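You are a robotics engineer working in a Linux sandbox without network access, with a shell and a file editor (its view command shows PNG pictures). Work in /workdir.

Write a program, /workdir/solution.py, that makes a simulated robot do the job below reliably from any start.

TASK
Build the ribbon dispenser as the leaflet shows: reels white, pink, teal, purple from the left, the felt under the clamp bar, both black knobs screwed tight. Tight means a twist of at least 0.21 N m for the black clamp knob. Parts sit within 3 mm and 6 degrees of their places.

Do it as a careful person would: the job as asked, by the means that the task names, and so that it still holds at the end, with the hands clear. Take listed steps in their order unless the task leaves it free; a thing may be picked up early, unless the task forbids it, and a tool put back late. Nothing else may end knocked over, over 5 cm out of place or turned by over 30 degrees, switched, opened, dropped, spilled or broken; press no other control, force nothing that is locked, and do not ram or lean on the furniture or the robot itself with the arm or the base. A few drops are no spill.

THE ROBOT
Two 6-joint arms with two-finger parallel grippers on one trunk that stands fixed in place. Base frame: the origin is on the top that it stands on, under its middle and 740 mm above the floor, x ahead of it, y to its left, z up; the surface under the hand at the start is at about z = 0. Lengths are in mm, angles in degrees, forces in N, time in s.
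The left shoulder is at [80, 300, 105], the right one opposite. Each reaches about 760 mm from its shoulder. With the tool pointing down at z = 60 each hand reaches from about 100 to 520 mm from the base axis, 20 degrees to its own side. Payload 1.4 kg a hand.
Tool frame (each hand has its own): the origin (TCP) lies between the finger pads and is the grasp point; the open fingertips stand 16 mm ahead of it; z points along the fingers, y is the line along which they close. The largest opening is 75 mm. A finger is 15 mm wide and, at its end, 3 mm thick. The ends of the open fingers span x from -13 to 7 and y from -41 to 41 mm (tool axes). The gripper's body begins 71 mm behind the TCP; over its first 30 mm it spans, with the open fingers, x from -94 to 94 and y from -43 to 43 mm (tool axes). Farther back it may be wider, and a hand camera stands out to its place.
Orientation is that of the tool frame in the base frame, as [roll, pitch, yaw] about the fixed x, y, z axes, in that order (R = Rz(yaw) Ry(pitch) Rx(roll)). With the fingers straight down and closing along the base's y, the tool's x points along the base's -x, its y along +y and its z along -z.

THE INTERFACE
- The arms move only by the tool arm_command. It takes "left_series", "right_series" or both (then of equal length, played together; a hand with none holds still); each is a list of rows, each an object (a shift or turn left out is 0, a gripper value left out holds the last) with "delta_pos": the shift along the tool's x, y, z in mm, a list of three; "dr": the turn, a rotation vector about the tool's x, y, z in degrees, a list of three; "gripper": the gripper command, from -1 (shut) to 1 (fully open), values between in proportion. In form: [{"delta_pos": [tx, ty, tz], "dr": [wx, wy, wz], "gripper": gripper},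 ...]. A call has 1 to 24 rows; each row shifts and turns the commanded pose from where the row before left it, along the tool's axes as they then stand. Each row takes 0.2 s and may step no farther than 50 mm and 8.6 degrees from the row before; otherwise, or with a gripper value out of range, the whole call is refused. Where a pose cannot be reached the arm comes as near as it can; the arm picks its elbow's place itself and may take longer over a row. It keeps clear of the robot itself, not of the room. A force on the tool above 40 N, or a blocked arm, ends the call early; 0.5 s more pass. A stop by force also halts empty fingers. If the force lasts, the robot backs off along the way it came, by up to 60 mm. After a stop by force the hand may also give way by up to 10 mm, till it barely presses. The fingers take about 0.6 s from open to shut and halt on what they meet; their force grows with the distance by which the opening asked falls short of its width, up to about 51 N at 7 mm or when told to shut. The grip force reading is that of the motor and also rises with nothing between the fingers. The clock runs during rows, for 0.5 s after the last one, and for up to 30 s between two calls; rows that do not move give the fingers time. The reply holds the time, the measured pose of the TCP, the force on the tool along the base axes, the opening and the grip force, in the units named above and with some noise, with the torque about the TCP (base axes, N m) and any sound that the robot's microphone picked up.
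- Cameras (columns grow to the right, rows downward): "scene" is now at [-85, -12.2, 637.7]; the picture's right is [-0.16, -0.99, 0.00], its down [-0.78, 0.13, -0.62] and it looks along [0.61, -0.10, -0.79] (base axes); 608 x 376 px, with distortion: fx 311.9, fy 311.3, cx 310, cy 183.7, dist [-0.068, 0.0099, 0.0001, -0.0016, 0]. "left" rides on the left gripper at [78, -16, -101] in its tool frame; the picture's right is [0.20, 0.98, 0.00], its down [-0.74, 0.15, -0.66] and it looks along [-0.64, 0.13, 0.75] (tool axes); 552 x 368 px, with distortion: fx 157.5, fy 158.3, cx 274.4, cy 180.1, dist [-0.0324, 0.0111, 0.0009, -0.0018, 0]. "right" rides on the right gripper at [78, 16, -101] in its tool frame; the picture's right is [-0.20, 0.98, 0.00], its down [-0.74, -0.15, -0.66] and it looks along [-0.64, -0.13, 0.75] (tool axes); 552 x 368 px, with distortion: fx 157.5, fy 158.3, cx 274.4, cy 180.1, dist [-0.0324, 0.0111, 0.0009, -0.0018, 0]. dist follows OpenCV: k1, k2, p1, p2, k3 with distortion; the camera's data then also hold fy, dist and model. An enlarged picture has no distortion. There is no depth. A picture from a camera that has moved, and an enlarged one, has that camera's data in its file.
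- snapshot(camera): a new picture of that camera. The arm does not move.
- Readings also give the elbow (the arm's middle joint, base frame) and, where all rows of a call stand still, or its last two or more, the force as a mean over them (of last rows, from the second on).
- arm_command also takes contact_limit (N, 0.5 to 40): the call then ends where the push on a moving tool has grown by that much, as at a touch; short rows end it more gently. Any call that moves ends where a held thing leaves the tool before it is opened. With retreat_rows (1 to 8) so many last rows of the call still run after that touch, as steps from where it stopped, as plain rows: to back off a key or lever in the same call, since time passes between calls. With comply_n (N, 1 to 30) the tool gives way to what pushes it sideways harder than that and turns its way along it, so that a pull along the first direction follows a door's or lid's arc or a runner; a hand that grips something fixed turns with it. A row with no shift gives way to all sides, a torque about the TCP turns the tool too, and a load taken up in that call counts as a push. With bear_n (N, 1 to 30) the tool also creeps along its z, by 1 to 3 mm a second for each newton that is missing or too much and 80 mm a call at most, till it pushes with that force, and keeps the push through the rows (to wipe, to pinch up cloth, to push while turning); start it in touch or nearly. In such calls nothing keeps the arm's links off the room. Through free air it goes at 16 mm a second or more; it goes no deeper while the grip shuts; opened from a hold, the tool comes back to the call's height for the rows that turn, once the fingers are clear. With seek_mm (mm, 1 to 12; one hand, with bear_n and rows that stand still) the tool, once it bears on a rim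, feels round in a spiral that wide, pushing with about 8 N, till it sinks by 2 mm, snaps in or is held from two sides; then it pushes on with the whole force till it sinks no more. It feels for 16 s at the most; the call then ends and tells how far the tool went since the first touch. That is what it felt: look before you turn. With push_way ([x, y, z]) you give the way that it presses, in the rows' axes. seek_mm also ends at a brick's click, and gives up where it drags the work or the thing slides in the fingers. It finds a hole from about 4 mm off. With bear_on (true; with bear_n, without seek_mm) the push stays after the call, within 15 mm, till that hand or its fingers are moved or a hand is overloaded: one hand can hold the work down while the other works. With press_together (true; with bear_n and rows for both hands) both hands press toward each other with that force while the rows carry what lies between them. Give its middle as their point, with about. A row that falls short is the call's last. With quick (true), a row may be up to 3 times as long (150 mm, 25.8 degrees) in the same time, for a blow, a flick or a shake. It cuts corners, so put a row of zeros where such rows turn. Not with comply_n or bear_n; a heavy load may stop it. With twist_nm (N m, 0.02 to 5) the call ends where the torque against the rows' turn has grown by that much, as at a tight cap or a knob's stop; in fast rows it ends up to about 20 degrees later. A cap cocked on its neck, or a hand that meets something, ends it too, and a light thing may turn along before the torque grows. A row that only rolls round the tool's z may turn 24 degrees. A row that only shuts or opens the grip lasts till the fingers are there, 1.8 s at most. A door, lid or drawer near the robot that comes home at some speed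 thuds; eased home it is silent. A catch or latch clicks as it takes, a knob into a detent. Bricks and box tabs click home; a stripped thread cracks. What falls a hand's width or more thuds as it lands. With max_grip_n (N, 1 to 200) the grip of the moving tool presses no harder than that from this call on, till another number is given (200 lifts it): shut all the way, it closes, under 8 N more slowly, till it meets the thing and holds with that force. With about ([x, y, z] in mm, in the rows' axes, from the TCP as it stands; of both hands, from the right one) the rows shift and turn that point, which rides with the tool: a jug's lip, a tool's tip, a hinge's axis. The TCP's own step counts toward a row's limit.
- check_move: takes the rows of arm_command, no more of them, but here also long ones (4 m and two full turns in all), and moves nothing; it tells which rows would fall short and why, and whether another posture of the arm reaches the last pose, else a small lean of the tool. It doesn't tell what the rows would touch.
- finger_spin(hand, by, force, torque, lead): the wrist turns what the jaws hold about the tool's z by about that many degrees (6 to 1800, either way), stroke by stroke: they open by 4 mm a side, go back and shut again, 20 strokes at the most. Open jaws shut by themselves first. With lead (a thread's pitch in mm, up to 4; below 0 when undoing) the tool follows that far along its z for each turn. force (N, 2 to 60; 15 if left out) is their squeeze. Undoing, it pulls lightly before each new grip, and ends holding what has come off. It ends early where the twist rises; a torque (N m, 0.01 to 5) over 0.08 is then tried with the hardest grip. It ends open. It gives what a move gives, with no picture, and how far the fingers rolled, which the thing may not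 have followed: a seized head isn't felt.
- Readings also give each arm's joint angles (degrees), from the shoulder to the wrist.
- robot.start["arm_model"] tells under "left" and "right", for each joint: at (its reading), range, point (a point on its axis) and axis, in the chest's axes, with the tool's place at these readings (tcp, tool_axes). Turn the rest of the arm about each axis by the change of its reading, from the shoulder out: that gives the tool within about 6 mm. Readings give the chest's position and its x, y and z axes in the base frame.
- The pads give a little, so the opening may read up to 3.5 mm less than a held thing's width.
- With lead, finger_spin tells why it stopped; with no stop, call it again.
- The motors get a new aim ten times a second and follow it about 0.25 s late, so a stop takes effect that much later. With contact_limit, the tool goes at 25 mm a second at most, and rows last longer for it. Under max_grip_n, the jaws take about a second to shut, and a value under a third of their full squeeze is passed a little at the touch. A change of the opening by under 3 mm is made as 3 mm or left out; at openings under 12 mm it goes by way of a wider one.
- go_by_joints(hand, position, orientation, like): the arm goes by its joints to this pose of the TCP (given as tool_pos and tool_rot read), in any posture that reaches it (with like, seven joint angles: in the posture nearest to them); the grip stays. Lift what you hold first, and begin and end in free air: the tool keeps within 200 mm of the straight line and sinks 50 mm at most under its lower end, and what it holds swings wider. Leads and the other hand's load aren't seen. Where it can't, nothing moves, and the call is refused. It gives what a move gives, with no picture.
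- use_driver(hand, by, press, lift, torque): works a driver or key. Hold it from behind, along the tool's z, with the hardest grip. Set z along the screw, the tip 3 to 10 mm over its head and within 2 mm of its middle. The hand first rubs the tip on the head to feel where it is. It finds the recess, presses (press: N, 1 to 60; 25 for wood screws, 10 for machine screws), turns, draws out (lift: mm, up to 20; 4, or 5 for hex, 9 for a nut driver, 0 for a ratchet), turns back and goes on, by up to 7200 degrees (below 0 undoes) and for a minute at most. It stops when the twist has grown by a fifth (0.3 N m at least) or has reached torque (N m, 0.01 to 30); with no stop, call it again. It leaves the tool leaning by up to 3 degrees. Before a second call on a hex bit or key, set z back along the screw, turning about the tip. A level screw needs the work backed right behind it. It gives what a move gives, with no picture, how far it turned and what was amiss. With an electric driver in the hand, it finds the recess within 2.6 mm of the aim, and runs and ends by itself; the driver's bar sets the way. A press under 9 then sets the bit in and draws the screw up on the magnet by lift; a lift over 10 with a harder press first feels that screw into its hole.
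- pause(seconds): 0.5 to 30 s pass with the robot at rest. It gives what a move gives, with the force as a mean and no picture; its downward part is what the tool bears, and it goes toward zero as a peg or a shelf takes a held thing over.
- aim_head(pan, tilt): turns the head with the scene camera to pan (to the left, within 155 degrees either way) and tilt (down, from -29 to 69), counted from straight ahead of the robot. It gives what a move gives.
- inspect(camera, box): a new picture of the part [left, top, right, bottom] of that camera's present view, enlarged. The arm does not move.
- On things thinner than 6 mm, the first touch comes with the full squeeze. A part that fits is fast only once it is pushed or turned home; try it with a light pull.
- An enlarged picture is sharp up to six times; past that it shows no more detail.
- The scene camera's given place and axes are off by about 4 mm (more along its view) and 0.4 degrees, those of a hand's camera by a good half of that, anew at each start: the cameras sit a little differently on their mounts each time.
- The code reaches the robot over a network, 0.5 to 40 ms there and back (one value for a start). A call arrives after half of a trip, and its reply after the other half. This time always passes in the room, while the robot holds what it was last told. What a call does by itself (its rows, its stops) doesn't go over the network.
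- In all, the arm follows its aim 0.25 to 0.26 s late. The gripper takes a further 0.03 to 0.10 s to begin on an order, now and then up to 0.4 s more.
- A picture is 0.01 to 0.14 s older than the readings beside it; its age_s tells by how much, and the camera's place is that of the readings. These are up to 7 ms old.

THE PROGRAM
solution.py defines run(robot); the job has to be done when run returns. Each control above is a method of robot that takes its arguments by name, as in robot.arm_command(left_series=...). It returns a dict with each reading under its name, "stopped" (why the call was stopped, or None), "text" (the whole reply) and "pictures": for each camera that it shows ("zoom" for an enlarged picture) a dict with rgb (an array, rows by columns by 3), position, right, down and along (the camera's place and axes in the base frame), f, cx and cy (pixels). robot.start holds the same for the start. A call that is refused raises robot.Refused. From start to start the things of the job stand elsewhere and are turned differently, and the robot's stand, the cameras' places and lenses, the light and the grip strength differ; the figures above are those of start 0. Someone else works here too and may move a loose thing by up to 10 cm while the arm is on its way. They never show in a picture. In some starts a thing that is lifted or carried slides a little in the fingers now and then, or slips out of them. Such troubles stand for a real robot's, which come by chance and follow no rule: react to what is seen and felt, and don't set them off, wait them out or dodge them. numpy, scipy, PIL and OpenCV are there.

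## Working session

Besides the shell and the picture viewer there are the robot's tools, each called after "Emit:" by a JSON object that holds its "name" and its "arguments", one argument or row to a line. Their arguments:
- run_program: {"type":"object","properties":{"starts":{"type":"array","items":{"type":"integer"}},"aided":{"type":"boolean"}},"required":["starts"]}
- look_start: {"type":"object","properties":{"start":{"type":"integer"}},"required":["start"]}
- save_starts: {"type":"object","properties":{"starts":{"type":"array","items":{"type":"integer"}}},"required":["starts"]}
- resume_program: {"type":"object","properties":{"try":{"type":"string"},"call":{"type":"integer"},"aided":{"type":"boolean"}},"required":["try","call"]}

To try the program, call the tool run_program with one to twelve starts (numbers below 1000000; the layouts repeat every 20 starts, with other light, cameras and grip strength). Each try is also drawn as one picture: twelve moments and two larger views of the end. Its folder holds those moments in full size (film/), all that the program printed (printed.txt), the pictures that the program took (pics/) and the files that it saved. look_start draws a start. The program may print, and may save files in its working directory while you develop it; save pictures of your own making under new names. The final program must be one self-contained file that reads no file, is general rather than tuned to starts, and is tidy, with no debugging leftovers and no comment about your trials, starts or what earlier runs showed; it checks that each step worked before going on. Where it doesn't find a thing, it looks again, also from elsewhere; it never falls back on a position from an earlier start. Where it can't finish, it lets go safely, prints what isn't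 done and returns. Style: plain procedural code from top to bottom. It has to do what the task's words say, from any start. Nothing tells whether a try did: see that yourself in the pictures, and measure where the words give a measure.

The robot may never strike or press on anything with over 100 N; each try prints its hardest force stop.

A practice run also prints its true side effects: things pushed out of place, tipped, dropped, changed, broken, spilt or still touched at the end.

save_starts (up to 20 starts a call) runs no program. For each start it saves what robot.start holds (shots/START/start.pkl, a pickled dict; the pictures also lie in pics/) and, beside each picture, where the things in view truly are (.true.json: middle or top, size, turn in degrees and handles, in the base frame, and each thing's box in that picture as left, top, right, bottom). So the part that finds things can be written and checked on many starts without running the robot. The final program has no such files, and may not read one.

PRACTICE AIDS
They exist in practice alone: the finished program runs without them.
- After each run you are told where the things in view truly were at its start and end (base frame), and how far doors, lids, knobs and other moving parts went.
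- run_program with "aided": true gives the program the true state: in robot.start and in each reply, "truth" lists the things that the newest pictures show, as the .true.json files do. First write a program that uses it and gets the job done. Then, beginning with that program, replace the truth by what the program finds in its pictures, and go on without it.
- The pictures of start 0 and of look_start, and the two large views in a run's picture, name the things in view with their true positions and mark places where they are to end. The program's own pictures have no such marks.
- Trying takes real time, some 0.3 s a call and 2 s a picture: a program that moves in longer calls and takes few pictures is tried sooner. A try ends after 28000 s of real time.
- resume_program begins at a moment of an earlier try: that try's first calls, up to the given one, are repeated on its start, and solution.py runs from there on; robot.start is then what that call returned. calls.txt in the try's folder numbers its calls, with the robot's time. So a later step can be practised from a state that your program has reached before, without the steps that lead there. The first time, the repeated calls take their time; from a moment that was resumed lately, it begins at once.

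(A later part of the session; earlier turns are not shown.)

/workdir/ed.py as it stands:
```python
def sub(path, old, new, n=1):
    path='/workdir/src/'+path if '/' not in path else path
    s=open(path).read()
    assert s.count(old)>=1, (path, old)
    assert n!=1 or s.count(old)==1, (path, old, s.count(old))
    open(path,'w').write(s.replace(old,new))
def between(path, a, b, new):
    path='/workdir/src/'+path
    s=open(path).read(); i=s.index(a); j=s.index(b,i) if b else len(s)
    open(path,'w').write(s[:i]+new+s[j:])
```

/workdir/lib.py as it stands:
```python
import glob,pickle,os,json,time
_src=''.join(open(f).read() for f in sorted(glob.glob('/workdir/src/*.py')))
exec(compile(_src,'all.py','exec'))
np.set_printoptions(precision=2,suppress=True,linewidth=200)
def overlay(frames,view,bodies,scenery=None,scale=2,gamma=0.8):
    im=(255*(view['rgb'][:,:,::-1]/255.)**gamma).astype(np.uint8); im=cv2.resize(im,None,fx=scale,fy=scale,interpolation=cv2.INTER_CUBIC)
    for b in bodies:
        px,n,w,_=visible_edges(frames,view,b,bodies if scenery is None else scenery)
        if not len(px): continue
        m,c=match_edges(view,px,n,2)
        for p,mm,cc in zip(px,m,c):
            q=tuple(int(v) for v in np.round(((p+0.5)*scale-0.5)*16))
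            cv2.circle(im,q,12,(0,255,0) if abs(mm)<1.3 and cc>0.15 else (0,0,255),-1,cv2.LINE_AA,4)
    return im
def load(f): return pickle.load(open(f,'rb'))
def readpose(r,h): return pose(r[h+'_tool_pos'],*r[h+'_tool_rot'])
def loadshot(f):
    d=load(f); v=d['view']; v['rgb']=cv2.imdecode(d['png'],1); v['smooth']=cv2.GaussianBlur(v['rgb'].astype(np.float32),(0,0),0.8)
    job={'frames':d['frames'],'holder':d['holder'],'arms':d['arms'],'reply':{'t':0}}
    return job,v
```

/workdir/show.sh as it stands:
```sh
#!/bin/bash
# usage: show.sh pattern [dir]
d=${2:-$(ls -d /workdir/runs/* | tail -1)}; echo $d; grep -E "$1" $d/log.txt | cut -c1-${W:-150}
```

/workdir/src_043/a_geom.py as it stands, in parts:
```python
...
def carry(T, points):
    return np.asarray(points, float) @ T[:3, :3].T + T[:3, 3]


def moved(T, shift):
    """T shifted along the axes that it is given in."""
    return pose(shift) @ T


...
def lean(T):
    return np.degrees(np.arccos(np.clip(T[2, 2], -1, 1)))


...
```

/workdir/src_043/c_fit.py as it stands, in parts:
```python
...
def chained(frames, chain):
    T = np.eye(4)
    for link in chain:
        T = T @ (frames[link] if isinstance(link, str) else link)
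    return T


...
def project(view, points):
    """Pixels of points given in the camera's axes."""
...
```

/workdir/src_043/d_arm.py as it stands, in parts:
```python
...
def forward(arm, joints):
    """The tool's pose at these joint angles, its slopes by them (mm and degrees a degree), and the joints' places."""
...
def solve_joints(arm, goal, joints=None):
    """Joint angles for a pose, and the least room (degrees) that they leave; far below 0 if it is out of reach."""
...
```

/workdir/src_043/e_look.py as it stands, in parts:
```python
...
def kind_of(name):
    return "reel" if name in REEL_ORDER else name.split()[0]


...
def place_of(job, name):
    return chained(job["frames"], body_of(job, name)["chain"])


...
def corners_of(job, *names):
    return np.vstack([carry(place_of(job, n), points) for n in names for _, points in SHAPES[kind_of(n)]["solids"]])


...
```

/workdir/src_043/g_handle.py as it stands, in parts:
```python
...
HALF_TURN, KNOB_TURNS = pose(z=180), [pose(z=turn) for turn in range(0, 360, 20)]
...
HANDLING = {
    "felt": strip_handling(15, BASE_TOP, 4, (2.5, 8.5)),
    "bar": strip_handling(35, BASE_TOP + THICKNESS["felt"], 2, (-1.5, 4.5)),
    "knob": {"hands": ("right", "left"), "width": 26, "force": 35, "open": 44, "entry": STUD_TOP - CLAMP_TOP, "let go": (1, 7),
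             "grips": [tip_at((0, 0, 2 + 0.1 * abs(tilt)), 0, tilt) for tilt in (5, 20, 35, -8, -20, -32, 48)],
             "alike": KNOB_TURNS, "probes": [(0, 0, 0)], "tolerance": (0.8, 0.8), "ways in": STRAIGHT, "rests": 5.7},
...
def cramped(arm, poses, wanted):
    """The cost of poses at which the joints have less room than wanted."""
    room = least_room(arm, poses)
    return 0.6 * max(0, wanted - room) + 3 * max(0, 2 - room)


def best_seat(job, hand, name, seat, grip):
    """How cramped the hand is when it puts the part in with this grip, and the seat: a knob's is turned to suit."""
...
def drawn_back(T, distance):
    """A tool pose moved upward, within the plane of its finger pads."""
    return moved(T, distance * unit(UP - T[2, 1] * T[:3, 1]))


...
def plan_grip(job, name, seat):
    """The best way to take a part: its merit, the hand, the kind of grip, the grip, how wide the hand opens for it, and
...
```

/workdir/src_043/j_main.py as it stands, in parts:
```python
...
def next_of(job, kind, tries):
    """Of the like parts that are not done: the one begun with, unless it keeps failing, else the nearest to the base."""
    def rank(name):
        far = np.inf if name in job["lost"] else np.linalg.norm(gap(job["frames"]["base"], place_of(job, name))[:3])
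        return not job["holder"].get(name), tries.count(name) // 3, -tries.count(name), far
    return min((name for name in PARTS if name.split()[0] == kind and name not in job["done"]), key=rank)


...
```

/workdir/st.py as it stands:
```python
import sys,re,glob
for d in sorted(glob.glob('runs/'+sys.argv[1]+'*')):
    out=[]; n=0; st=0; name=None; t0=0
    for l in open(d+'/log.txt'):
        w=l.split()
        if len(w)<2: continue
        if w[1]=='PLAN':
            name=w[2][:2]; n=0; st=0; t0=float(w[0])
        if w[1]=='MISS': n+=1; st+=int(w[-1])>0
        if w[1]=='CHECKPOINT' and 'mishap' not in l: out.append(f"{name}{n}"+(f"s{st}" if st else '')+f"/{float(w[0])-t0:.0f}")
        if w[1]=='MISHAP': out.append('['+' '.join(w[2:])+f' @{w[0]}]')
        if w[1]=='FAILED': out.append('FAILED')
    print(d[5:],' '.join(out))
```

```bash
cd /workdir && W=200 ./show.sh "PLAN knob|check |SPOT knob 2" runs/044_start10 | head -24;  W=200 ./show.sh "PLAN knob|check " runs/035_start70 | head; 
```

```text
runs/044_start10
  12.0 SPOT knob 2 0.62 [ 408.96  467.13   13.59 -103.33   38.82  103.33]
  97.0 SPOT knob 2 0.57 [ 224.26 -476.12   13.61  -30.67   86.16   30.66]
 156.8 PLAN knob 1 -0.2 right cost 0 open 44 tilt 5 z [ 0.04  0.08 -1.  ] [ -8.  18. 105.  55.  85. -68.]
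 197.8 SPOT knob 2 0.51 [ 473.55 -512.28    3.17    2.14   30.22   -0.3 ]
 202.4 SPOT knob 2 0.78 [ 155.82 -353.18    2.97  -33.35   12.25  136.64]
 202.4 check [-13.37 -12.97  76.33] right hand would fall short: row 3, 4 (row 3: the arm would meet the robot's body; short by 11.0 mm and 0.0 degrees; no clear posture reaches the last
 202.4 check [-13.37 -12.97  76.33] right hand would fall short: row 3, 4 (row 3: the arm would meet the robot's body; short by 11.0 mm and 0.0 degrees; no clear posture reaches the last
 202.4 check [ -5.17 -10.07  58.22] right hand would fall short: row 4 (row 4: the arm would meet the robot's body; short by 30.0 mm and 0.0 degrees; no clear posture reaches the last po
 202.4 check [ -5.17 -10.07  58.22] right hand would fall short: row 4 (row 4: the arm would meet the robot's body; short by 30.0 mm and 0.0 degrees; no clear posture reaches the last po
 202.4 check [ 2.68 -7.13 39.96] right hand would fall short: row 3, 4 (row 3: the arm would meet the robot's body; short by 24.0 mm and 0.0 degrees; no clear posture reaches the last
 202.4 check [ 2.68 -7.13 39.96] right hand would fall short: row 3, 4 (row 3: the arm would meet the robot's body; short by 24.0 mm and 0.0 degrees; no clear posture reaches the last
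 202.4 check [10.18 -4.16 21.58] right hand would fall short: row 3, 4 (row 3: the arm would meet the robot's body; short by 55.0 mm and 0.0 degrees; no clear posture reaches the last
 202.4 check [10.18 -4.16 21.58] right hand would fall short: row 3, 4 (row 3: the arm would meet the robot's body; short by 55.0 mm and 0.0 degrees; no clear posture reaches the last
 202.4 check [17.34 -1.15  3.07] right hand would fall short: row 3, 4 (row 3: the arm would meet the robot's body; short by 61.0 mm and 0.0 degrees; no clear posture reaches the last
 202.4 check [17.34 -1.15  3.07] right hand would fall short: row 3, 4 (row 3: the arm would meet the robot's body; short by 61.0 mm and 0.0 degrees; no clear posture reaches the last
 202.4 check [ 24.18   1.9  -15.56] right hand would fall short: row 3, 4 (row 3: the arm would meet the robot's body; short by 64.0 mm and 0.0 degrees; no clear posture reaches the last
 202.4 check [ 24.18   1.9  -15.56] right hand would fall short: row 3, 4 (row 3: the arm would meet the robot's body; short by 64.0 mm and 0.0 degrees; no clear posture reaches the last
 202.4 check [-31.59  -6.82  91.13] right hand would fall short: row 3, 4 (row 3: the arm would meet the robot's body; short by 17.0 mm and 0.0 degrees; no clear posture reaches the last
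 202.4 check [-31.59  -6.82  91.13] right hand would fall short: row 3, 4 (row 3: the arm would meet the robot's body; short by 17.0 mm and 0.0 degrees; no clear posture reaches the last
 202.4 check [-21.23  -2.86  74.33] right hand would fall short: row 4 (row 4: the arm would meet the robot's body; short by 37.0 mm and 0.0 degrees; no clear posture reaches the last po
 202.4 check [-21.23  -2.86  74.33] right hand would fall short: row 4 (row 4: the arm would meet the robot's body; short by 37.0 mm and 0.0 degrees; no clear posture reaches the last po
 202.4 check [-11.21   0.87  57.28] right hand would fall short: row 4 (row 4: the arm would meet the robot's body; short by 14.0 mm and 0.0 degrees; no clear posture reaches the last po
 202.4 check [-11.21   0.87  57.28] right hand would fall short: row 4 (row 4: the arm would meet the robot's body; short by 14.0 mm and 0.0 degrees; no clear posture reaches the last po
runs/035_start70
  81.6 PLAN knob 1 -0.2 right cost 0 tilt 5 pick [ -2.62  -4.53 -59.96]
 296.0 check [-0.01 -5.    0.  ] right hand would fall short: row 3, 4 (row 3: the arm would meet the robot's body; short by 45.0 mm and 0.0 degrees; no clear posture reaches the last
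 296.0 check [ -0.88  -4.96 -19.99] right hand would fall short: row 3, 4 (row 3: the arm would meet the robot's body; short by 5.0 mm and 0.0 degrees; no clear posture reaches the last 
 296.0 check [ -1.75  -4.8  -39.97] right hand would fall short: row 3, 4 (row 3: the arm would meet the robot's body; short by 20.0 mm and 0.0 degrees; no clear posture reaches the last
 296.0 check [ -2.62  -4.54 -59.96] right hand would fall short: row 3, 4 (row 3: the arm would meet the robot's body; short by 20.0 mm and 0.0 degrees; no clear posture reaches the last
 296.0 check [ -3.49  -4.17 -79.95] right hand would fall short: row 3, 4 (row 3: the arm would meet the robot's body; short by 26.0 mm and 0.0 degrees; no clear posture reaches the last
 296.0 check [ -4.37  -3.67 -99.93] right hand would fall short: row 3, 4 (row 3: the arm would meet the robot's body; short by 48.0 mm and 0.0 degrees; no clear posture reaches the last
 296.0 check [  6.97  -1.22 159.86] right hand would fall short: row 2, 3, 4 (row 2: joint 6 at its end (1 is at the shoulder); short by 5.0 mm and 9.0 degrees; no clear posture reaches 
 296.0 check [  6.1   -2.21 139.89] right hand would fall short: row 3, 4 (row 3: the arm would meet the robot's body; short by 30.0 mm and 0.0 degrees; no clear posture reaches the last
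```

```bash
cd /workdir && W=150 ./show.sh "MISHAP|SPOT base|FINAL|force|PLAN up|HELD up" runs/044_start6 | sed -n 1,40p
```

```text
runs/044_start6
  13.1 SPOT base 0.96 [321.24 -60.4    3.59  -0.04  -0.11   0.32]
  48.1 MISHAP the left arm was stopped on its way
  57.0 SPOT base 0.94 [321.08 -60.4    0.27  -0.02  -0.07   0.33]
 102.2 FINAL felt [-0.13 -0.69 -0.45  0.19 -0.69  0.1 ] 0.89
 143.1 FINAL bar [ 0.01 -0.58 -0.3  -0.05 -0.76  0.21] 0.92
 182.7 FINAL knob 1 [0.04 0.03 5.91 0.04 0.03 0.  ] 0.89
 199.8 MISHAP the right arm was stopped on its way
 207.7 SPOT base 0.92 [320.84 -60.37   0.31  -0.    -0.08   0.36]
 237.1 grip right 0 -> 27.1 14.9 F [-2.5, 0.4, -0.3] stopped in row 1 (right hand): the force on the tool passed its limit at 41 N (the readings are f
 255.6 FINAL knob 2 [-0.11  0.2   5.85  0.12 -0.15 -0.  ] 0.84
 255.6 PLAN upright 3 -0.6 left cost 0 open 28 tilt 40 z [ 0.64 -0.06 -0.77] [ 30.  -1. 125.  19. 106.  19.]
 273.3 HELD upright 3 [ 1.23  0.36  2.    0.59 -0.54  0.24]
 300.4 FINAL upright 3 [ 0.27 -0.13 -1.   -0.1   0.46  0.23] 0.87
 300.4 PLAN upright 1 0.0 left cost 0 open 28 tilt 25 z [ 0.42 -0.04 -0.91] [ 19.   6. 112.  38.  96.  13.]
 315.3 HELD upright 1 [-1.17 -0.07 -1.34  0.21 -0.55  0.17]
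 329.0 MISHAP the base is not where it was
 339.7 SPOT base 0.9 [320.93 -60.36  -0.16   0.    -0.08   0.34]
 430.9 MISHAP the base is not where it was
 433.0 PLAN upright 1 0.1 left cost 0 open 28 tilt 25 z [ 0.42  0.   -0.91] [ 76.   8. 110.  56. 114.  74.]
 433.0 PLAN upright 1 -0.1 left cost 0 open 28 tilt 25 z [ 0.37  0.21 -0.91] [ 73.   1. 118.  67. 114. 104.]
 433.0 PLAN upright 1 -0.2 left cost 0 open 28 tilt 25 z [ 0.21  0.37 -0.91] [-24.   6. 113.  40. 104.  33.]
 433.0 PLAN upright 1 -0.4 left cost 0 open 28 tilt 25 z [ 0.    0.42 -0.91] [-29.  -4. 123.  48. 112.  58.]
 433.0 PLAN upright 1 -0.2 left cost 0 open 28 tilt 25 z [ 0.21 -0.37 -0.91] [-29.  14. 103.  63.  65. -89.]
 433.0 PLAN upright 1 0.1 left cost 0 open 28 tilt 25 z [ 0.42 -0.   -0.91] [ 76.   8. 110.  56. 114.  74.]
 433.0 PLAN upright 1 -0.1 left cost 0 open 28 tilt 25 z [ 0.37  0.21 -0.91] [ 76.  13. 103.  70. 114. 107.]
 433.0 PLAN upright 1 -0.5 left cost 0 open 28 tilt 25 z [-0.21 -0.37 -0.91] [ 71.   4. 115.  44.  71. -47.]
 433.0 PLAN upright 1 -0.4 left cost 0 open 28 tilt 25 z [-0.   -0.42 -0.91] [ 72.   1. 119.  36.  82. -16.]
 433.0 PLAN upright 1 -0.2 left cost 0 open 28 tilt 25 z [ 0.21 -0.37 -0.91] [ 74.   1. 119.  36.  96.  12.]
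 433.0 PLAN upright 1 -0.1 left cost 0 open 28 tilt 25 z [ 0.37 -0.21 -0.91] [ 75.   3. 116.  43. 107.  42.]
 450.4 SPOT base 0.9 [320.95 -60.37  -0.01   0.    -0.08   0.34]
 476.8 PLAN upright 1 0.0 left cost 0 open 28 tilt 25 z [ 0.42 -0.02 -0.91] [ 75.   9. 111.  52. 114.  71.]
 501.5 HELD upright 1 [-0.84 -0.52  1.5  -0.36 -0.77  0.16]
 648.5 MISHAP upright 1 does not go in
 657.2 SPOT base 0.9 [320.94 -60.37   0.01   0.    -0.08   0.34]
 684.5 MISHAP the base is not where it was
 687.0 PLAN upright 1 0.1 left cost 0 open 28 tilt 25 z [ 0.42  0.   -0.91] [ 76.   8. 110.  56. 114.  74.]
 687.0 PLAN upright 1 -0.1 left cost 0 open 28 tilt 25 z [ 0.37  0.21 -0.91] [ 76.  13. 103.  70. 114. 107.]
 687.0 PLAN upright 1 -0.2 left cost 0 open 28 tilt 25 z [ 0.21  0.37 -0.91] [-24.   6. 113.  40. 104.  33.]
 687.0 PLAN upright 1 -0.4 left cost 0 open 28 tilt 25 z [ 0.    0.42 -0.91] [-29.  -4. 123.  48. 112.  58.]
```

```bash
cd /workdir && awk '$1>=315 && $1<=431' runs/044_start6/log.txt | grep -E "fit|MISS|shot|MISHAP" | sed -E "s/'(rack|tray|felt|bar|knob .|white|pink|teal|purple|upright [245])': [0-9.]+,? ?//g; s/\+-\[[^]]*\]//g" | cut -c1-200 | head -50
```

```text
 315.3 fit {'upright 1': 0.88} slip: [ 0.32 -0.13 -0.76 -0.29 -0.53 -0.04] 
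 315.3    shot 135
 320.3 fit {'upright 1': 0.91} slip: [-0.07  0.05  0.    0.09 -0.03  0.16] 
 320.3    shot 136
 320.3 fit {'base': 1.0, 'upright 3': 0.89, } left: [ 7.53  1.47 13.82 -1.58  0.63  0.83] 
 320.3    shot 137
 320.3 fit {'base': 1.0, 'upright 3': 0.9, 'upright 1': 0.91} left: [-0.13  0.22 -0.03  0.01 -0.17 -0.12]  slip: [ 0.07  0.   -0.04  0.07 -0.1  -0.01] 
 320.3    shot 138
 323.1 fit {'base': 1.0, 'upright 3': 0.91, 'upright 1': 0.89} left: [-3.63 -1.55 -1.69  0.26 -0.27 -0.31]  slip: [ 0.    0.   -0.09 -0.04 -0.01  0.02] 
 323.1    shot 139
 323.1 MISS [ 4.5  -2.44  1.39 -2.37 -1.94  0.43] 6.5 hover 0
 325.6 fit {'base': 1.0, 'upright 3': 0.87, 'upright 1': 0.91} left: [-4.9  -2.42 -5.91  1.2  -0.71 -0.7 ]  slip: [ 0.07  0.02  0.17  0.02 -0.27  0.02] 
 325.6    shot 140
 325.6 MISS [ 3.76 -2.7   5.82 -1.2  -0.75  0.08] 5.4 hover 0
 327.8 fit {'base': 0.97, 'upright 3': 0.87, 'upright 1': 0.87} left: [-0.25  0.33 -0.01  0.05 -0.29  0.06]  slip: [-0.    0.02  0.05 -0.01 -0.02  0.02] 
 327.8    shot 141
 327.8 MISS [-0.11  0.06 -2.4   0.01  0.02 -0.24] 0.3 hover 0
 329.0 fit {'base': 0.43, 'upright 3': 0.34, 'upright 1': 0.81} left: [ 7.31 -0.7  -2.92  0.14  0.58  0.35]  slip: [ 0.06  0.02  0.09 -0.18  0.17 -0.  ] 
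 329.0    shot 142
 329.0 MISHAP the base is not where it was
 329.0    shot 143
 329.0    shot 144
 329.0    shot 145
 331.4 fit {'upright 1': 0.89} slip: [-0.29 -0.04  0.06  0.25  0.4   0.04] 
 331.4    shot 146
 339.7    shot 147
 356.8 fit {'upright 1': 0.91} slip: [ 0.06  0.05  0.15  0.14  0.33 -0.01] 
 356.8    shot 148
 356.8 fit {'base': 0.95, 'upright 3': 0.81, } left: [ 0.19  3.91  7.23 -1.26 -0.09  0.26] 
 356.8    shot 149
 356.8 fit {'base': 1.0, 'upright 3': 0.92, 'upright 1': 0.89} left: [-0.99  0.41  1.07 -0.04  0.23 -0.1 ]  slip: [-0.01  0.   -0.03  0.    0.03  0.01] 
 356.8    shot 150
 359.9 fit {'base': 1.0, 'upright 3': 0.87, 'upright 1': 0.88} left: [-1.97 -0.37  0.79 -0.03  0.15  0.09]  slip: [ 0.03 -0.    0.08  0.   -0.08 -0.01] 
 359.9    shot 151
 359.9 MISS [ 4.55  1.46 -4.14 -1.75 -1.18  0.55] 6.5 hover 0
 362.6 fit {'base': 1.0, 'upright 3': 0.86, 'upright 1': 0.9} left: [-3.92 -4.55 -6.72  1.27 -0.69 -0.56]  slip: [-0.07  0.03  0.03 -0.04  0.07  0.  ] 
 362.6    shot 152
 362.6 MISS [ 1.33 -6.56  4.4  -1.09 -0.21 -0.07] 11.0 hover 0
 365.0 fit {'base': 1.0, 'upright 3': 0.87, 'upright 1': 0.87} left: [ 3.49  3.46  3.64 -0.74  0.37  0.33]  slip: [-0.    0.02  0.1   0.06 -0.02 -0.02] 
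 365.0    shot 153
 365.0 MISS [-1.94  1.16 -2.84  0.11 -0.07 -0.23] 2.8 hover 0
 367.8 fit {'base': 1.0, 'upright 3': 0.89, 'upright 1': 0.89} left: [-0.45 -0.24 -0.44  0.29 -0.06 -0.17]  slip: [ 0.07  0.03  0.07 -0.01 -0.27  0.01] 
 367.8    shot 154
 367.8 MISS [ 1.37  0.41  0.9  -0.21 -0.51  0.  ] 2.0 hover 0
 370.2 fit {'base': 0.99, 'upright 3': 0.89, 'upright 1': 0.85} left: [ 1.59  1.3   3.   -0.79  0.27  0.43]  slip: [-0.06 -0.01 -0.07 -0.05  0.33  0.01] 
 370.2    shot 155
 370.2 MISS [ 0.31  0.05 -6.2  -1.29 -0.86  0.25] 0.4 hover 0
 372.8 fit {'base': 0.88, 'upright 3': 0.66, 'upright 1': 0.9} left: [-5.61 -3.93 -7.67  1.4  -1.03 -0.63]  slip: [ 0.01 -0.02 -0.03  0.02 -0.    0.02] 
 372.8    shot 156
 372.8 MISS [ 0.79 -2.35  6.89 -0.43 -0.76 -0.53] 4.4 hover 0
```

```bash
cd /workdir && for r in 035 039 044; do python3 st.py $r | sed -E 's/\[[^]]*\]/!/g' | cut -c1-220; done; awk '$1>=356 && $1<=375' runs/044_start6/log.txt | grep send | cut -c1-130; grep -E "PLAN upright 1" runs/044_start6/log.txt | tail -1
```

```text
035_start70 fe5/44 ba4/26 kn8/194 kn6/186 up5/30 up5/28 up5/34 up4/29 up5/28 wh6/40 pi7/38 te6/36 pu6/34
035_start71 fe19s4/84 ba7/34 kn10/199 kn7/194 up3/30 up6/31 up8/36 up7/33 ! ! up5/55 wh7/43 pi7/38 te8/41 pu7/35
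035_start74 fe20s4/91 ba7/34 kn4/188 kn3/178 up4/34 up7/35 up4/26 up5/32 up6/32 wh7/41 pi6/34 te6/36 pu6/34
035_start77 fe7s1/51 ba7s1/38 kn4/185 kn5/184 up8/44 up4/27 up5/28 up5/29 up5/29 wh6/37 pi7/37 te6/34 pu4/28
035_start78 fe8s3/58 ba9s2/44 kn8/201 kn3/182 up18/70 up8/41 up5/29 up5/31 up7/33 wh6/40 pi8/39 te5/33 pu8/38
035_start79 fe12s4/69 ba9s1/42 kn5/199 kn8/192 up7/40 up5/31 up8/39 up4/26 up6/31 wh7/40 pi6/36 te7/38 pu7/37
039_start2 fe6/48 ! ba6/32 ! kn4/30 kn5/30 ! up15/87 up5/31 up6/31 up6/32 up3/24 wh5/36 ! pi5/31 te5/33 pu5/32
039_start3 fe22s3/101 ! ba7s1/38 ! kn4/31 kn5/31 ! ! ! up29s8/131 up4/28 up15/63 up7/37 ! up9/77 ! wh8/41 pi9/45 te7/39 pu6/35
039_start4 fe7/47 ! ba8s1/49 kn4/35 ! kn6/29 up8/38 up10/49 up8/36 up6/30 ! ! ! ! ! ! ! ! FAILED
039_start5 fe9s1/57 ! ! ! ! ba4/36 kn4/43 ! ! ! ! ! ! ! ! FAILED ! ! ! up17/61 ! ! ! up11/48 ! ! ! up7/38 ! ! ! up4/28 ! ! ! ! ! ! ! ! FAILED
044_start10 fe7/52 ! ba6/40 kn5/37 ! ! ! ! ! ! ! ! FAILED up8/38 ! ! ! up5/42 up7/68 up4/29 up3/24 ! ! wh6/35 pi7/38 te7/37 pu6/32
044_start11 ! fe12s3/59 ba6/31 ! kn4/39 kn4/27 up32/100 up6/32 up6/28 ! ! up7/62 up7/38 wh6/42 ! pi5/36 te9/42 pu6/34
044_start12 fe8s1/56 ! ba7/36 ! kn5/33 kn5/28 up7/40 up9/39 up5/31 up4/29 ! up11/85 wh7/37 pi6/37 te5/34 ! pu6/32
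044_start6 ! fe5/30 ba8s1/41 kn7/40 ! kn4/35 up8/45 ! ! ! ! up9s1/54 ! up4/62 up6/33 up5/30 wh6/41 ! pi6/37 te5/32 pu6/32
044_start8 fe11s4/68 ! ba7/37 ! kn3/31 kn4/27 up8/40 ! ! ! up8/42 ! ! ! up5/39 ! ! up4/55 up4/32 wh6/38 pi5/33 te5/32 ! pu6/38
044_start9 ! ! fe20s4/81 ba5/30 kn4/32 ! kn3/28 up5/28 up7/39 up5/30 up6/32 ! up6/43 wh7/42 ! pi6/37 te8/38 pu6/33
 356.8 send left 29 at [ 366.48 -102.66  120.28] lag [-0.01 -0.34 -9.19  0.83  0.68 -0.23] F [-1.9, 4.3, -0.9] w 11.2  ["left join
 359.9 send left 8 at [367.59 -99.46  88.01] lag [-1.42 -3.82 -5.65  0.29  0.07 -0.88] F [4.6, -6.5, 4.2] w 11.2  ["left joints al
 362.6 send left 9 at [ 366.74 -104.16   88.78] lag [-1.32 -3.69 -2.69  0.02 -0.33 -0.84] F [-1.1, 0.3, -0.6] w 11.2  ["left joint
 365.0 send left 8 at [ 365.97 -105.85   94.15] lag [-0.95 -1.13 -5.03  0.65  0.09 -0.56] F [5.7, -12.4, 11.4] w 11.2  ["left join
 367.8 send left 8 at [ 366.99 -102.56   92.68] lag [-1.42 -2.09 -5.41  0.54  0.26 -0.54] F [5.8, -8.4, 1.4] w 11.2  ["left joints
 370.2 send left 8 at [ 365.86 -103.05   89.59] lag [-0.98 -1.84 -2.13  0.35 -0.26 -0.84] F [3.0, -5.3, 0.5] w 11.2  ["left joints
 372.8 send left 9 at [ 364.49 -101.32   89.98] lag [ 1.28 -4.48 -0.33 -0.76 -0.57 -0.35] F [6.4, -8.6, 1.6] w 11.2  ["left joints
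 374.6 send left 5 at [ 367.84 -104.46   96.94] lag [ -0.18  -3.27 -14.42   0.5    0.69  -0.16] F [1.1, -3.4, 3.8] w 11.2  ["left 
 725.2 PLAN upright 1 0.0 left cost 0 open 28 tilt 25 z [ 0.44 -0.01 -0.9 ] [ 73.   7. 112.  53. 115.  72.]
```

```bash
cd /workdir && cat > bl.py <<'EOF'
from lib import *
import sys
d=sys.argv[1]; a,b=int(sys.argv[2]),int(sys.argv[3]); hand=sys.argv[4] if len(sys.argv)>4 else 'left'
rows=[]
for n in range(a,b+1):
    s=load(f'runs/{d}/o/{n:03d}.pkl'); arm=s['arms'][hand]
    if s['view']['chain'][0]!=hand: continue
    J=forward(arm,arm['joints'])[1]; g=gap(arm['read'],s['frames'][hand]); rows.append((n,arm['joints'],g,J))
g0=np.median([r[2] for r in rows],axis=0); W=np.array([1,1,1,4,4,4.])
for n,q,g,J in rows:
    A=J*W[:,None]; print(n,q.round(1),(g-g0).round(1),np.linalg.solve(A.T@A+0.5*np.eye(6),A.T@((g-g0)*W)).round(1))
EOF
python3 bl.py 044_start6 150 175
```

```text
150 [ 54.2  53.7  27.9  84.5 111.8  53.1] [-1.1  1.3 -0.8  0.3  0.1  0.1] [ 0.  -0.1  0.3  0.2  0.1  0.1]
151 [ 54.3  50.2  40.1  76.5 111.2  53.3] [ 0.7  1.4 -1.   0.3  0.3 -0. ] [-0.2  0.2 -0.1  0.3 -0.1 -0.2]
152 [ 54.8  58.4  24.1  86.8 111.1  53.2] [ 1.8 -3.9  6.4 -1.1 -0.4  0. ] [-0.  -0.2 -1.  -0.2 -0.3 -0. ]
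153 [ 54.9  56.   29.3  84.3 111.5  53.1] [ 0.1 -0.4  1.3 -0.3  0.   0. ] [-0.  -0.1 -0.1 -0.  -0.2  0. ]
154 [ 54.7  57.9  24.8  86.7 111.5  53.1] [ 0.5 -0.8  2.1 -0.6 -0.1  0.1] [-0.1 -0.2 -0.1 -0.2 -0.3  0. ]
155 [ 54.8  50.9  39.3  77.3 111.4  53.5] [-0.   0.9 -1.1  0.3  0.2 -0. ] [-0.1  0.1 -0.   0.2 -0.  -0.1]
156 [ 54.9  57.6  25.4  86.8 111.6  52.8] [ 2.2 -3.8  7.8 -1.3 -0.8 -0. ] [ 0.  -0.4 -0.9 -0.3 -0.1 -0. ]
157 [ 54.7  54.1  32.7  82.1 111.5  53. ] [-1.5  0.9 -0.9  0.1 -0.  -0.2] [ 0.1 -0.3  0.7 -0.2  0.1 -0. ]
158 [ 54.8  58.1  24.6  87.3 111.5  52.9] [ 2.9 -3.3  7.8 -1.3 -0.6  0.2] [-0.1 -0.4 -1.  -0.2 -0.2  0. ]
159 [ 54.9  56.3  28.2  84.6 111.1  53.2] [-0.1  1.5 -0.6 -0.1 -0.1  0.1] [-0.1 -0.3  0.6 -0.3  0.   0. ]
160 [ 54.8  51.5  38.1  77.9 111.3  53.4] [ 0.2  1.1 -1.1  0.3  0.1  0. ] [-0.1  0.1  0.   0.1  0.  -0.1]
161 [ 54.6  49.4  40.9  75.6 111.2  53.3] [-0.   0.8 -0.7  0.4  0.2 -0.1] [-0.   0.2 -0.2  0.3  0.1 -0.1]
162 [ 54.9  57.6  24.8  87.2 111.5  53.3] [-0.3 -3.5  1.   0.5 -0.1  0.2] [ 0.4  0.6 -1.2  0.6  0.4  0.4]
163 [ 54.5  53.7  32.9  81.6 111.   52.6] [-1.3  1.  -2.   0.4  0.2 -0.1] [ 0.1  0.   0.4  0.1  0.  -0. ]
164 [ 54.3  49.9  39.5  76.3 110.7  53.2] [ 0.   0.4 -0.5  0.4  0.3 -0. ] [-0.   0.3 -0.4  0.4 -0.  -0.1]
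165 [ 54.7  54.9  31.6  81.9 111.3  53.1] [-0.   0.3  0.  -0.   0.2  0. ] [-0.1  0.  -0.   0.1 -0.1 -0. ]
166 [ 54.6  50.3  38.3  76.9 111.   53.3] [-1.4 -0.3 -0.   0.4  0.2 -0.2] [ 0.2  0.2 -0.3  0.4  0.1 -0.1]
167 [ 54.3  56.9  26.1  85.4 111.   53.2] [ 1.1 -2.   3.6 -0.6 -0.2 -0. ] [-0.1 -0.1 -0.6 -0.1 -0.2 -0. ]
168 [ 54.8  58.9  24.7  87.8 111.4  53.3] [ 3.7 -4.4  8.7 -1.6 -0.7  0.1] [-0.2 -0.4 -1.2 -0.4 -0.3 -0. ]
169 [ 54.9  53.5  33.9  81.2 111.5  53.3] [-0.8  1.7 -0.9  0.   0.1 -0.1] [-0.1 -0.3  0.7 -0.2 -0.1 -0.1]
170 [ 54.8  58.3  24.7  87.1 111.4  53.2] [ 1.1 -3.8  5.3 -1.  -0.4  0. ] [ 0.1 -0.2 -0.8 -0.2 -0.3  0.1]
171 [ 54.7  56.   29.4  84.7 111.4  53.2] [-0.8 -0.3  0.6 -0.3 -0.  -0.1] [ 0.  -0.2  0.3 -0.2 -0.2 -0. ]
172 [ 54.4  51.2  38.4  77.5 111.3  53.3] [-0.3  0.9 -1.   0.3  0.2 -0.1] [-0.   0.1  0.   0.2 -0.  -0.1]
173 [ 54.7  50.3  39.7  76.5 111.2  53.3] [-0.1  0.7 -0.6  0.4  0.3 -0. ] [-0.1  0.2 -0.3  0.4 -0.1 -0.1]
174 [ 54.8  55.8  27.4  84.8 111.4  53.3] [ 2.2 -1.5  4.  -0.5 -0.1  0.1] [-0.2  0.  -0.8  0.1 -0.2 -0.1]
175 [ 54.9  57.4  26.7  86.5 111.4  53.1] [ 1.8 -2.2  4.4 -1.  -0.3  0. ] [-0.1 -0.2 -0.5 -0.3 -0.3 -0.1]
```

```bash
cd /workdir && cat > q3.py <<'EOF'
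from lib import *
import sys,re
res=[]
for d in sorted(sum((glob.glob(f'runs/{r}*') for r in sys.argv[1:]),[])):
    last=None; cur=[]; name=None
    for l in open(d+'/log.txt'):
        w=l.split()
        if len(w)<2: continue
        if w[1]=='shot': last=int(w[2])
        if w[1]=='MISS': cur.append((last,w[-2]))
        if w[1] in('FINAL','MISHAP') and cur:
            f=f'{d}/o/{cur[0][0]:03d}.pkl'
            if os.path.exists(f):
                s=load(f); held=[(n,h) for n,h in s['holder'].items() if h in SIDE]
                if held: n,h=held[0]; res.append((kind_of(n),s['arms'][h]['joints'],len(cur),d[5:],w[0]))
            cur=[]
pickle.dump(res,open('/tmp/q3.pkl','wb'))
for kind in ('felt','bar','knob','upright','reel'):
    r=[x for x in res if x[0]==kind]; q=np.array([x[1][2] for x in r]); n=np.array([x[2] for x in r])
    print(kind,' | '.join(f"{a}-{b}: n{m.sum()} mean {n[m].mean():.1f} max {n[m].max()}" for a,b in ((0,35),(35,42),(42,50),(50,60),(60,75),(75,95),(95,180)) if (m:=(q>=a)&(q<b)).any()))
EOF
python3 q3.py 033 034 035 036 039 044
```

```text
felt 50-60: n3 mean 7.0 max 9 | 60-75: n8 mean 9.4 max 22 | 75-95: n14 mean 14.6 max 36 | 95-180: n1 mean 7.0 max 7
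bar 50-60: n4 mean 6.5 max 11 | 60-75: n8 mean 8.9 max 18 | 75-95: n11 mean 7.0 max 9 | 95-180: n3 mean 6.3 max 8
knob 50-60: n1 mean 4.0 max 4 | 60-75: n7 mean 6.3 max 10 | 75-95: n12 mean 4.5 max 8 | 95-180: n33 mean 5.2 max 17
upright 0-35: n9 mean 15.2 max 52 | 35-42: n25 mean 11.6 max 52 | 42-50: n19 mean 6.9 max 15 | 50-60: n10 mean 6.6 max 11 | 60-75: n23 mean 6.5 max 9 | 75-95: n30 mean 6.1 max 12 | 95-180: n20 mean 6.5 max 29
reel 60-75: n2 mean 6.5 max 7 | 75-95: n28 mean 6.6 max 13 | 95-180: n62 mean 8.2 max 25
```

```bash
cd /workdir && python3 - <<'EOF'
from ed import *
between('g_handle.py','def best_seat(','def drawn_back(','''def best_seat(job, hand, name, seat, grip):
    """How awkward it is to put the part in with this grip, and the seat: a knob's is turned to suit.

    Besides room in its joints, the arm wants a bent elbow: stretched out, it answers small steps with jumps."""
    arm, options = job["arms"][hand], []
    for T in [seat @ turn for turn in KNOB_TURNS] if kind_of(name) == "knob" else [seat]:
        poses = [moved(job["frames"]["base"] @ T @ grip, (0, 0, z)) for z in (0, HANDLING[kind_of(name)]["entry"] + 15)]
        stretch = np.clip(52 - solve_joints(arm, poses[1])[0][2], 0, 30)
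        options.append((cramped(arm, poses, 8) + 0.1 * stretch + 0.06 * poses[0][0, 0], T))
    return min(options, key=lambda option: option[0])


''')
EOF
cat > tu.py <<'EOF'
from lib import *
import lib,sys
lib.log=lambda j,*a: None
lib.clear_of_robot=lambda *a: True
seen=set()
for d in sorted(glob.glob('runs/03[459]*')+glob.glob('runs/044*')+glob.glob('runs/033*')):
    lay=int(d.split('start')[1])%20; f=d+'/cp_bar.pkl'
    if lay in seen or not os.path.exists(f): continue
    seen.add(lay); job=load(f); job['reply']={'t':0}; job['misses']=[]; out=[]
    for step,(kind,seat) in enumerate(STEPS):
        if step<2: continue
        name=next_of(job,kind,[])
        if name not in job['holder']: continue
        if kind in sys.argv[1:] or kind_of(kind) in sys.argv[1:]:
            p=plan_grip(job,name,seat)
            if len(p)==1: out.append('NONE')
            else:
                m,hand,hold,grip,op,turn=p; arm=job['arms'][hand]; T=best_seat(job,hand,name,seat,grip)[1]
                q=solve_joints(arm,moved(job['frames']['base']@T@grip,(0,0,17)))[0]; qp,room=solve_joints(arm,place_of(job,name)@turn@grip)
                out.append(f"{hand[0]}{180-lean(grip):.0f} m{m:.1f} q{q[2]:.0f} r{room:.0f}"+(f' o{op}' if op!=hold['open'] else ''))
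        job['holder'][name]='base'; job['frames'][name]=seat; job['done'][name]=step
    print(lay,job['frames']['base'][:2,3].round(),' | '.join(out))
EOF
python3 tu.py upright
```

```text
3 [ 269. -160.] r25 m-1.5 q127 r31 | r25 m-1.5 q124 r23 | l48 m-0.9 q55 r17 | l32 m-0.3 q58 r26 | l25 m0.0 q69 r29
5 [313. -59.] l48 m-1.7 q55 r24 | l32 m-0.3 q55 r36 | l25 m0.0 q65 r41 | l25 m0.0 q79 r40 | l25 m0.0 q90 r41
6 [311. -65.] l48 m-1.6 q54 r19 | l32 m-0.4 q54 r32 | l25 m0.0 q63 r38 | l25 m0.0 q78 r37 | l25 m0.0 q89 r39
7 [309. -67.] l48 m-1.3 q52 r27 | l32 m-0.6 q52 r38 | l25 m0.0 q62 r41 | l25 m0.0 q77 r38 | l25 m0.0 q89 r37
8 [314. -65.] l48 m-1.5 q53 r25 | l32 m-0.6 q52 r35 | l25 m0.0 q62 r39 | l25 m0.0 q77 r37 | l25 m0.0 q88 r37
9 [ 324. -110.] r40 m-2.1 q129 r38 | l48 m-1.4 q51 r30 | l40 m-0.6 q61 r33 | l25 m0.0 q59 r46 | l25 m0.0 q74 r44
10 [ 316. -159.] r25 m-1.5 q118 r29 | r32 m-1.8 q123 r28 | l48 m-2.3 q48 r27 | l40 m-0.6 q60 r31 | l25 m0.0 q59 r45
11 [316. -59.] l48 m-1.5 q55 r23 | l32 m-0.3 q54 r35 | l25 m0.1 q64 r39 | l25 m0.1 q78 r37 | l25 m0.1 q89 r37
14 [318.  -9.] l32 m-0.3 q57 r38 | l25 m0.0 q66 r43 | l25 m0.0 q80 r42 | l25 m0.0 q90 r42 | l25 m0.0 q99 r44
17 [313.  45.] l25 m0.0 q70 r42 | l25 m0.0 q83 r40 | l25 m0.0 q94 r39 | l25 m0.0 q102 r40 | l25 m0.0 q109 r42
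18 [315. -63.] l48 m-1.7 q53 r21 | l32 m-0.5 q53 r35 | l25 m0.0 q62 r41 | l25 m0.0 q77 r41 | l25 m0.0 q88 r42
19 [309. -61.] l48 m-1.4 q56 r23 | l32 m-0.3 q55 r35 | l25 m0.0 q65 r41 | l25 m0.0 q79 r39 | l25 m0.0 q90 r40
2 [268. -59.] l40 m-0.8 q53 r27 | l25 m0.0 q57 r34 | l25 m0.0 q74 r30 | l25 m0.0 q87 r27 | l25 m0.0 q98 r26
4 [ 261. -119.] r25 m-1.5 q126 r21 | l40 m-1.8 q43 r25 | l32 m-0.3 q59 r29 | l25 m0.0 q70 r33 | l25 m0.0 q84 r32
12 [308.  -9.] l32 m-0.3 q60 r34 | l25 m0.0 q68 r39 | l25 m0.0 q82 r38 | l25 m0.0 q92 r39 | l25 m0.0 q101 r41
```

```bash
cd /workdir && cat > q4.py <<'EOF'
from lib import *
import sys,re
res=[]
for d in sorted(sum((glob.glob(f'runs/{r}*') for r in sys.argv[1:]),[])):
    last=None; cur=[]; name=None
    for l in open(d+'/log.txt'):
        w=l.split()
        if len(w)<2: continue
        if w[1]=='shot': last=int(w[2])
        if w[1]=='MISS': cur.append((last,w[-2]))
        if w[1] in('FINAL','MISHAP') and cur:
            f=f'{d}/o/{cur[0][0]:03d}.pkl'
            if os.path.exists(f):
                s=load(f); held=[(n,h) for n,h in s['holder'].items() if h in SIDE]
                if held and 'upr' in held[0][0]: n,h=held[0]; res.append((round(180-lean(s['frames'][h])),round(s['arms'][h]['joints'][2]),sum(c[1]=='hover' for c in cur),sum(c[1]=='dip' for c in cur),h[0]))
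            cur=[]
for a,b in ((29,36),(36,44),(44,60)): print(a,b,sorted([r[1:] for r in res if a<=r[0]<b]))
EOF
python3 q4.py 029 03 044
```

```text
29 36 [(29, 12, 2, 'l'), (30, 5, 1, 'l'), (31, 3, 1, 'l'), (48, 2, 1, 'l'), (50, 2, 1, 'l'), (50, 3, 1, 'l'), (53, 5, 1, 'l'), (57, 16, 7, 'l'), (64, 2, 3, 'l'), (72, 2, 1, 'l'), (80, 1, 1, 'l'), (84, 2, 1, 'l'), (91, 2, 1, 'l'), (95, 18, 8, 'l'), (96, 6, 2, 'l'), (96, 17, 8, 'l'), (99, 3, 3, 'l'), (105, 21, 8, 'l'), (120, 3, 1, 'r'), (123, 3, 1, 'r'), (124, 4, 3, 'r'), (124, 7, 6, 'r'), (129, 1, 1, 'r')]
36 44 [(33, 6, 1, 'l'), (34, 6, 1, 'l'), (35, 1, 2, 'l'), (35, 4, 2, 'l'), (35, 20, 11, 'l'), (36, 3, 4, 'l'), (36, 6, 2, 'l'), (37, 12, 5, 'l'), (38, 6, 3, 'l'), (38, 11, 6, 'l'), (39, 1, 1, 'l'), (39, 6, 1, 'l'), (40, 2, 1, 'l'), (40, 10, 2, 'l'), (41, 4, 1, 'l'), (41, 8, 2, 'l'), (42, 2, 1, 'l'), (42, 6, 1, 'l'), (45, 6, 1, 'l'), (45, 10, 4, 'l'), (48, 6, 2, 'l'), (48, 7, 3, 'l'), (56, 19, 8, 'l'), (60, 1, 1, 'l'), (62, 17, 8, 'l'), (64, 11, 8, 'l'), (64, 16, 8, 'l'), (64, 16, 8, 'l'), (64, 17, 8, 'l'), (64, 20, 8, 'l'), (66, 13, 8, 'l'), (66, 17, 8, 'l'), (68, 15, 8, 'l'), (70, 14, 8, 'l'), (128, 6, 1, 'r'), (135, 2, 1, 'r')]
44 60 [(45, 3, 1, 'l'), (46, 5, 1, 'l'), (52, 4, 1, 'l'), (53, 5, 1, 'l'), (66, 14, 8, 'l'), (66, 19, 8, 'l'), (68, 6, 3, 'l'), (69, 14, 8, 'l'), (70, 10, 8, 'l'), (72, 15, 8, 'l'), (72, 16, 8, 'l'), (72, 17, 8, 'l')]
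```

```bash
cd /workdir && sed -i "s/,h\[0\]))/,h[0],d[5:]))/; s/^for a,b in.*/import collections; print(collections.Counter(r[5] for r in res if r[3]>=7)); print([r for r in res if r[0]>=44 and r[3]<7])/" q4.py && python3 q4.py 029 03 044
```

```text
Counter({'030_start65': 7, '030_start63': 6, '030_start62': 5, '030_start64': 4, '030_start61': 1, '033_start67': 1, '044_start11': 1, '044_start6': 1})
[(47, 68, 6, 3, 'l', '030_start61'), (47, 53, 5, 1, 'l', '033_start69'), (47, 45, 3, 1, 'l', '035_start70'), (48, 46, 5, 1, 'l', '044_start10'), (48, 52, 4, 1, 'l', '044_start9')]
```

```bash
cd /workdir && awk '$1>=190 && $1<=420' runs/044_start10/log.txt | grep -E "SPOT knob 2|PLAN knob|MISHAP|GRIP" | cut -c1-130 | head -24; awk '$1>=200 && $1<=203' runs/044_start10/log.txt | grep -E "guess knob 2|shot" | cut -c1-130 | head -30; grep -E "SPOT knob" runs/035_start70/log.txt | head -4
```

```text
 197.8 SPOT knob 2 0.51 [ 473.55 -512.28    3.17    2.14   30.22   -0.3 ]
 202.4 SPOT knob 2 0.78 [ 155.82 -353.18    2.97  -33.35   12.25  136.64]
 202.4 PLAN knob 2 -30
 202.4 MISHAP no way to take hold of knob 2
 210.6 SPOT knob 2 0.6 [ 413.24  471.18   13.6  -103.37   38.78  103.36]
 224.8 SPOT knob 2 0.75 [ 155.35 -353.      2.94  -32.8    12.17  136.73]
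 224.8 PLAN knob 2 -30
 224.8 MISHAP no way to take hold of knob 2
 230.8 SPOT knob 2 0.56 [260.89 -57.53  48.01  -0.18  -1.3   -0.24]
 244.8 SPOT knob 2 0.76 [ 155.44 -353.12    2.91  -32.1    12.09  136.84]
 244.8 PLAN knob 2 -30
 244.8 MISHAP no way to take hold of knob 2
 251.3 SPOT knob 2 0.63 [ 413.34  471.46   13.6  -103.68   38.4   103.67]
 268.6 SPOT knob 2 0.8 [ 155.41 -353.19    2.88  -31.33   11.87  136.98]
 268.6 PLAN knob 2 -30
 268.6 MISHAP no way to take hold of knob 2
 275.5 SPOT knob 2 0.62 [ 409.53  468.02   13.61 -103.98   38.02  103.98]
 289.8 SPOT knob 2 0.75 [ 155.27 -353.01    2.86  -30.78   11.69  137.08]
 289.8 PLAN knob 2 -30
 289.8 MISHAP no way to take hold of knob 2
 295.8 SPOT knob 2 0.56 [260.9  -57.54  47.96  -0.21  -1.19  -0.24]
 308.5 SPOT knob 2 0.84 [ 155.17 -352.98    2.85  -30.55   11.89  137.09]
 308.5 PLAN knob 2 -30
 308.5 MISHAP no way to take hold of knob 2
 202.4    shot 79
 202.4    guess knob 2 False 0.1 0.13 0.0 [ 406.05 -453.5     8.8    -0.      0.     -0.  ]
 202.4    guess knob 2 False 0.08 0.15 0.02 [ 425.02 -454.4    11.79   38.88    6.97 -155.66]
 202.4    guess knob 2 False 0.11 0.14 0.03 [ 433.33 -462.44    2.99  -38.76    7.06  155.67]
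 202.4    guess knob 2 False 0.0 0.0 0.0 [ 405.28 -447.21   11.8    29.22   16.87 -117.2 ]
 202.4    guess knob 2 False 0.03 0.12 0.01 [ 424.2  -454.83   11.78   43.63    0.03 -174.63]
 202.4    guess knob 2 False 0.1 0.1 0.0 [ 370.52 -393.47   22.4   -76.57   64.27   76.57]
 202.4    guess knob 2 False 0.0 0.0 0.0 [ 384.15 -397.61   22.4   -61.86   73.72   61.86]
 202.4    guess knob 2 False 0.0 0.09 0.0 [ 370.03 -392.84   22.4   -46.72   80.93   46.72]
 202.4    guess knob 2 False 0.14 0.14 0.01 [ 272.6  -555.22   22.4   -31.21   86.02   31.21]
 202.4    guess knob 2 False 0.72 1.0 0.72 [ 152.36 -350.18    0.01   -0.     -0.      0.  ]
 202.4    guess knob 2 False 0.04 0.04 0.0 [ 416.34 -454.33    8.79   -0.      0.     -0.  ]
 202.4    guess knob 2 False 0.31 0.35 0.0 [ 260.69 -272.36   24.     -0.      0.      0.  ]
 202.4    guess knob 2 False 0.26 1.0 0.14 [481.19 -88.89   0.01   0.     0.    -0.  ]
 202.4    guess knob 2 False 0.75 1.0 0.73 [ 156.65 -351.96    2.96  -37.52    7.83  155.83]
 202.4    guess knob 2 False 0.8 1.0 0.78 [ 155.82 -353.18    2.97  -33.35   12.25  136.64]
 202.4    guess knob 2 False 0.73 1.0 0.7 [ 153.31 -355.04    2.97  -24.29   19.63   97.92]
 202.4    guess knob 2 False 0.54 1.0 0.53 [ 147.95 -353.35    2.93   -8.74   25.59   39.22]
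 202.4    guess knob 2 False 0.47 1.0 0.42 [ 149.49 -347.45   13.6   -31.76   85.87   31.76]
 202.4    guess knob 2 False 0.0 0.06 0.0 [ 372.75 -393.63   22.4   -46.72   80.93   46.72]
 202.4    guess knob 2 False 0.36 1.0 0.32 [ 148.66 -348.57   13.6  -104.31   37.62  104.31]
 202.4    guess knob 2 False 0.5 1.0 0.45 [ 152.63 -350.64   13.6   -15.76   88.99   15.76]
 202.4    shot 80
 202.4    shot 81
 202.4    shot 82
 202.4    shot 83
  12.1 SPOT knob 1 0.98 [ 386.3  -368.91    8.13    0.      0.     -0.  ]
  12.1 SPOT knob 2 0.58 [ 418.71  480.09   13.63 -102.59   39.72  102.58]
 280.5 SPOT knob 2 0.57 [ 500.74 -369.58   13.6   -73.92   66.17   73.92]
 284.8 SPOT knob 2 0.46 [ 154.29 -349.34   -0.      0.     -0.      0.  ]
```

```bash
cd /workdir && python3 - <<'EOF'
from lib import *
ims=[]
for n in (80,):
    job,v=loadshot(f'runs/044_start10/o/{n:03d}.pkl')
    c=project(v,carry(inv(chained(job['frames'],v['chain'])),corners_of(job,'knob 2'))).mean(0).astype(int); print(chained(job['frames'],v['chain'])[:3,3])
    for im in (v['rgb'][:,:,::-1],cv2.imread(f'runs/044_start10/o/{n:03d}.jpg')):
        im=im[c[1]-60:c[1]+60,c[0]-80:c[0]+80]; ims.append(cv2.resize((255*(im/255.)**0.8).astype(np.uint8),None,fx=4,fy=4,interpolation=cv2.INTER_CUBIC))
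cv2.imwrite('/tmp/m.png',np.hstack(ims))
EOF
grep -E "SPOT knob 2|PLAN knob 2|MISHAP" runs/035_start70/log.txt | cut -c1-120; awk '$1>=205 && $1<=225' runs/044_start10/log.txt | grep -E "guess knob 2|SPOT knob 2" | tail -3| cut -c1-130
```

```text
[ 145.23 -325.78  255.49]
  12.1 SPOT knob 2 0.58 [ 418.71  480.09   13.63 -102.59   39.72  102.58]
 280.5 SPOT knob 2 0.57 [ 500.74 -369.58   13.6   -73.92   66.17   73.92]
 284.8 SPOT knob 2 0.46 [ 154.29 -349.34   -0.      0.     -0.      0.  ]
 296.0 SPOT knob 2 0.84 [ 151.64 -345.7     0.02    0.01   -0.     -0.  ]
 296.0 PLAN knob 2 -1.4 right cost 0 tilt 20 pick [-13.96  16.63  79.13]
 210.6 SPOT knob 2 0.6 [ 413.24  471.18   13.6  -103.37   38.78  103.36]
 224.8    guess knob 2 False 0.78 1.0 0.75 [ 155.35 -353.      2.94  -32.8    12.17  136.73]
 224.8 SPOT knob 2 0.75 [ 155.35 -353.      2.94  -32.8    12.17  136.73]
```

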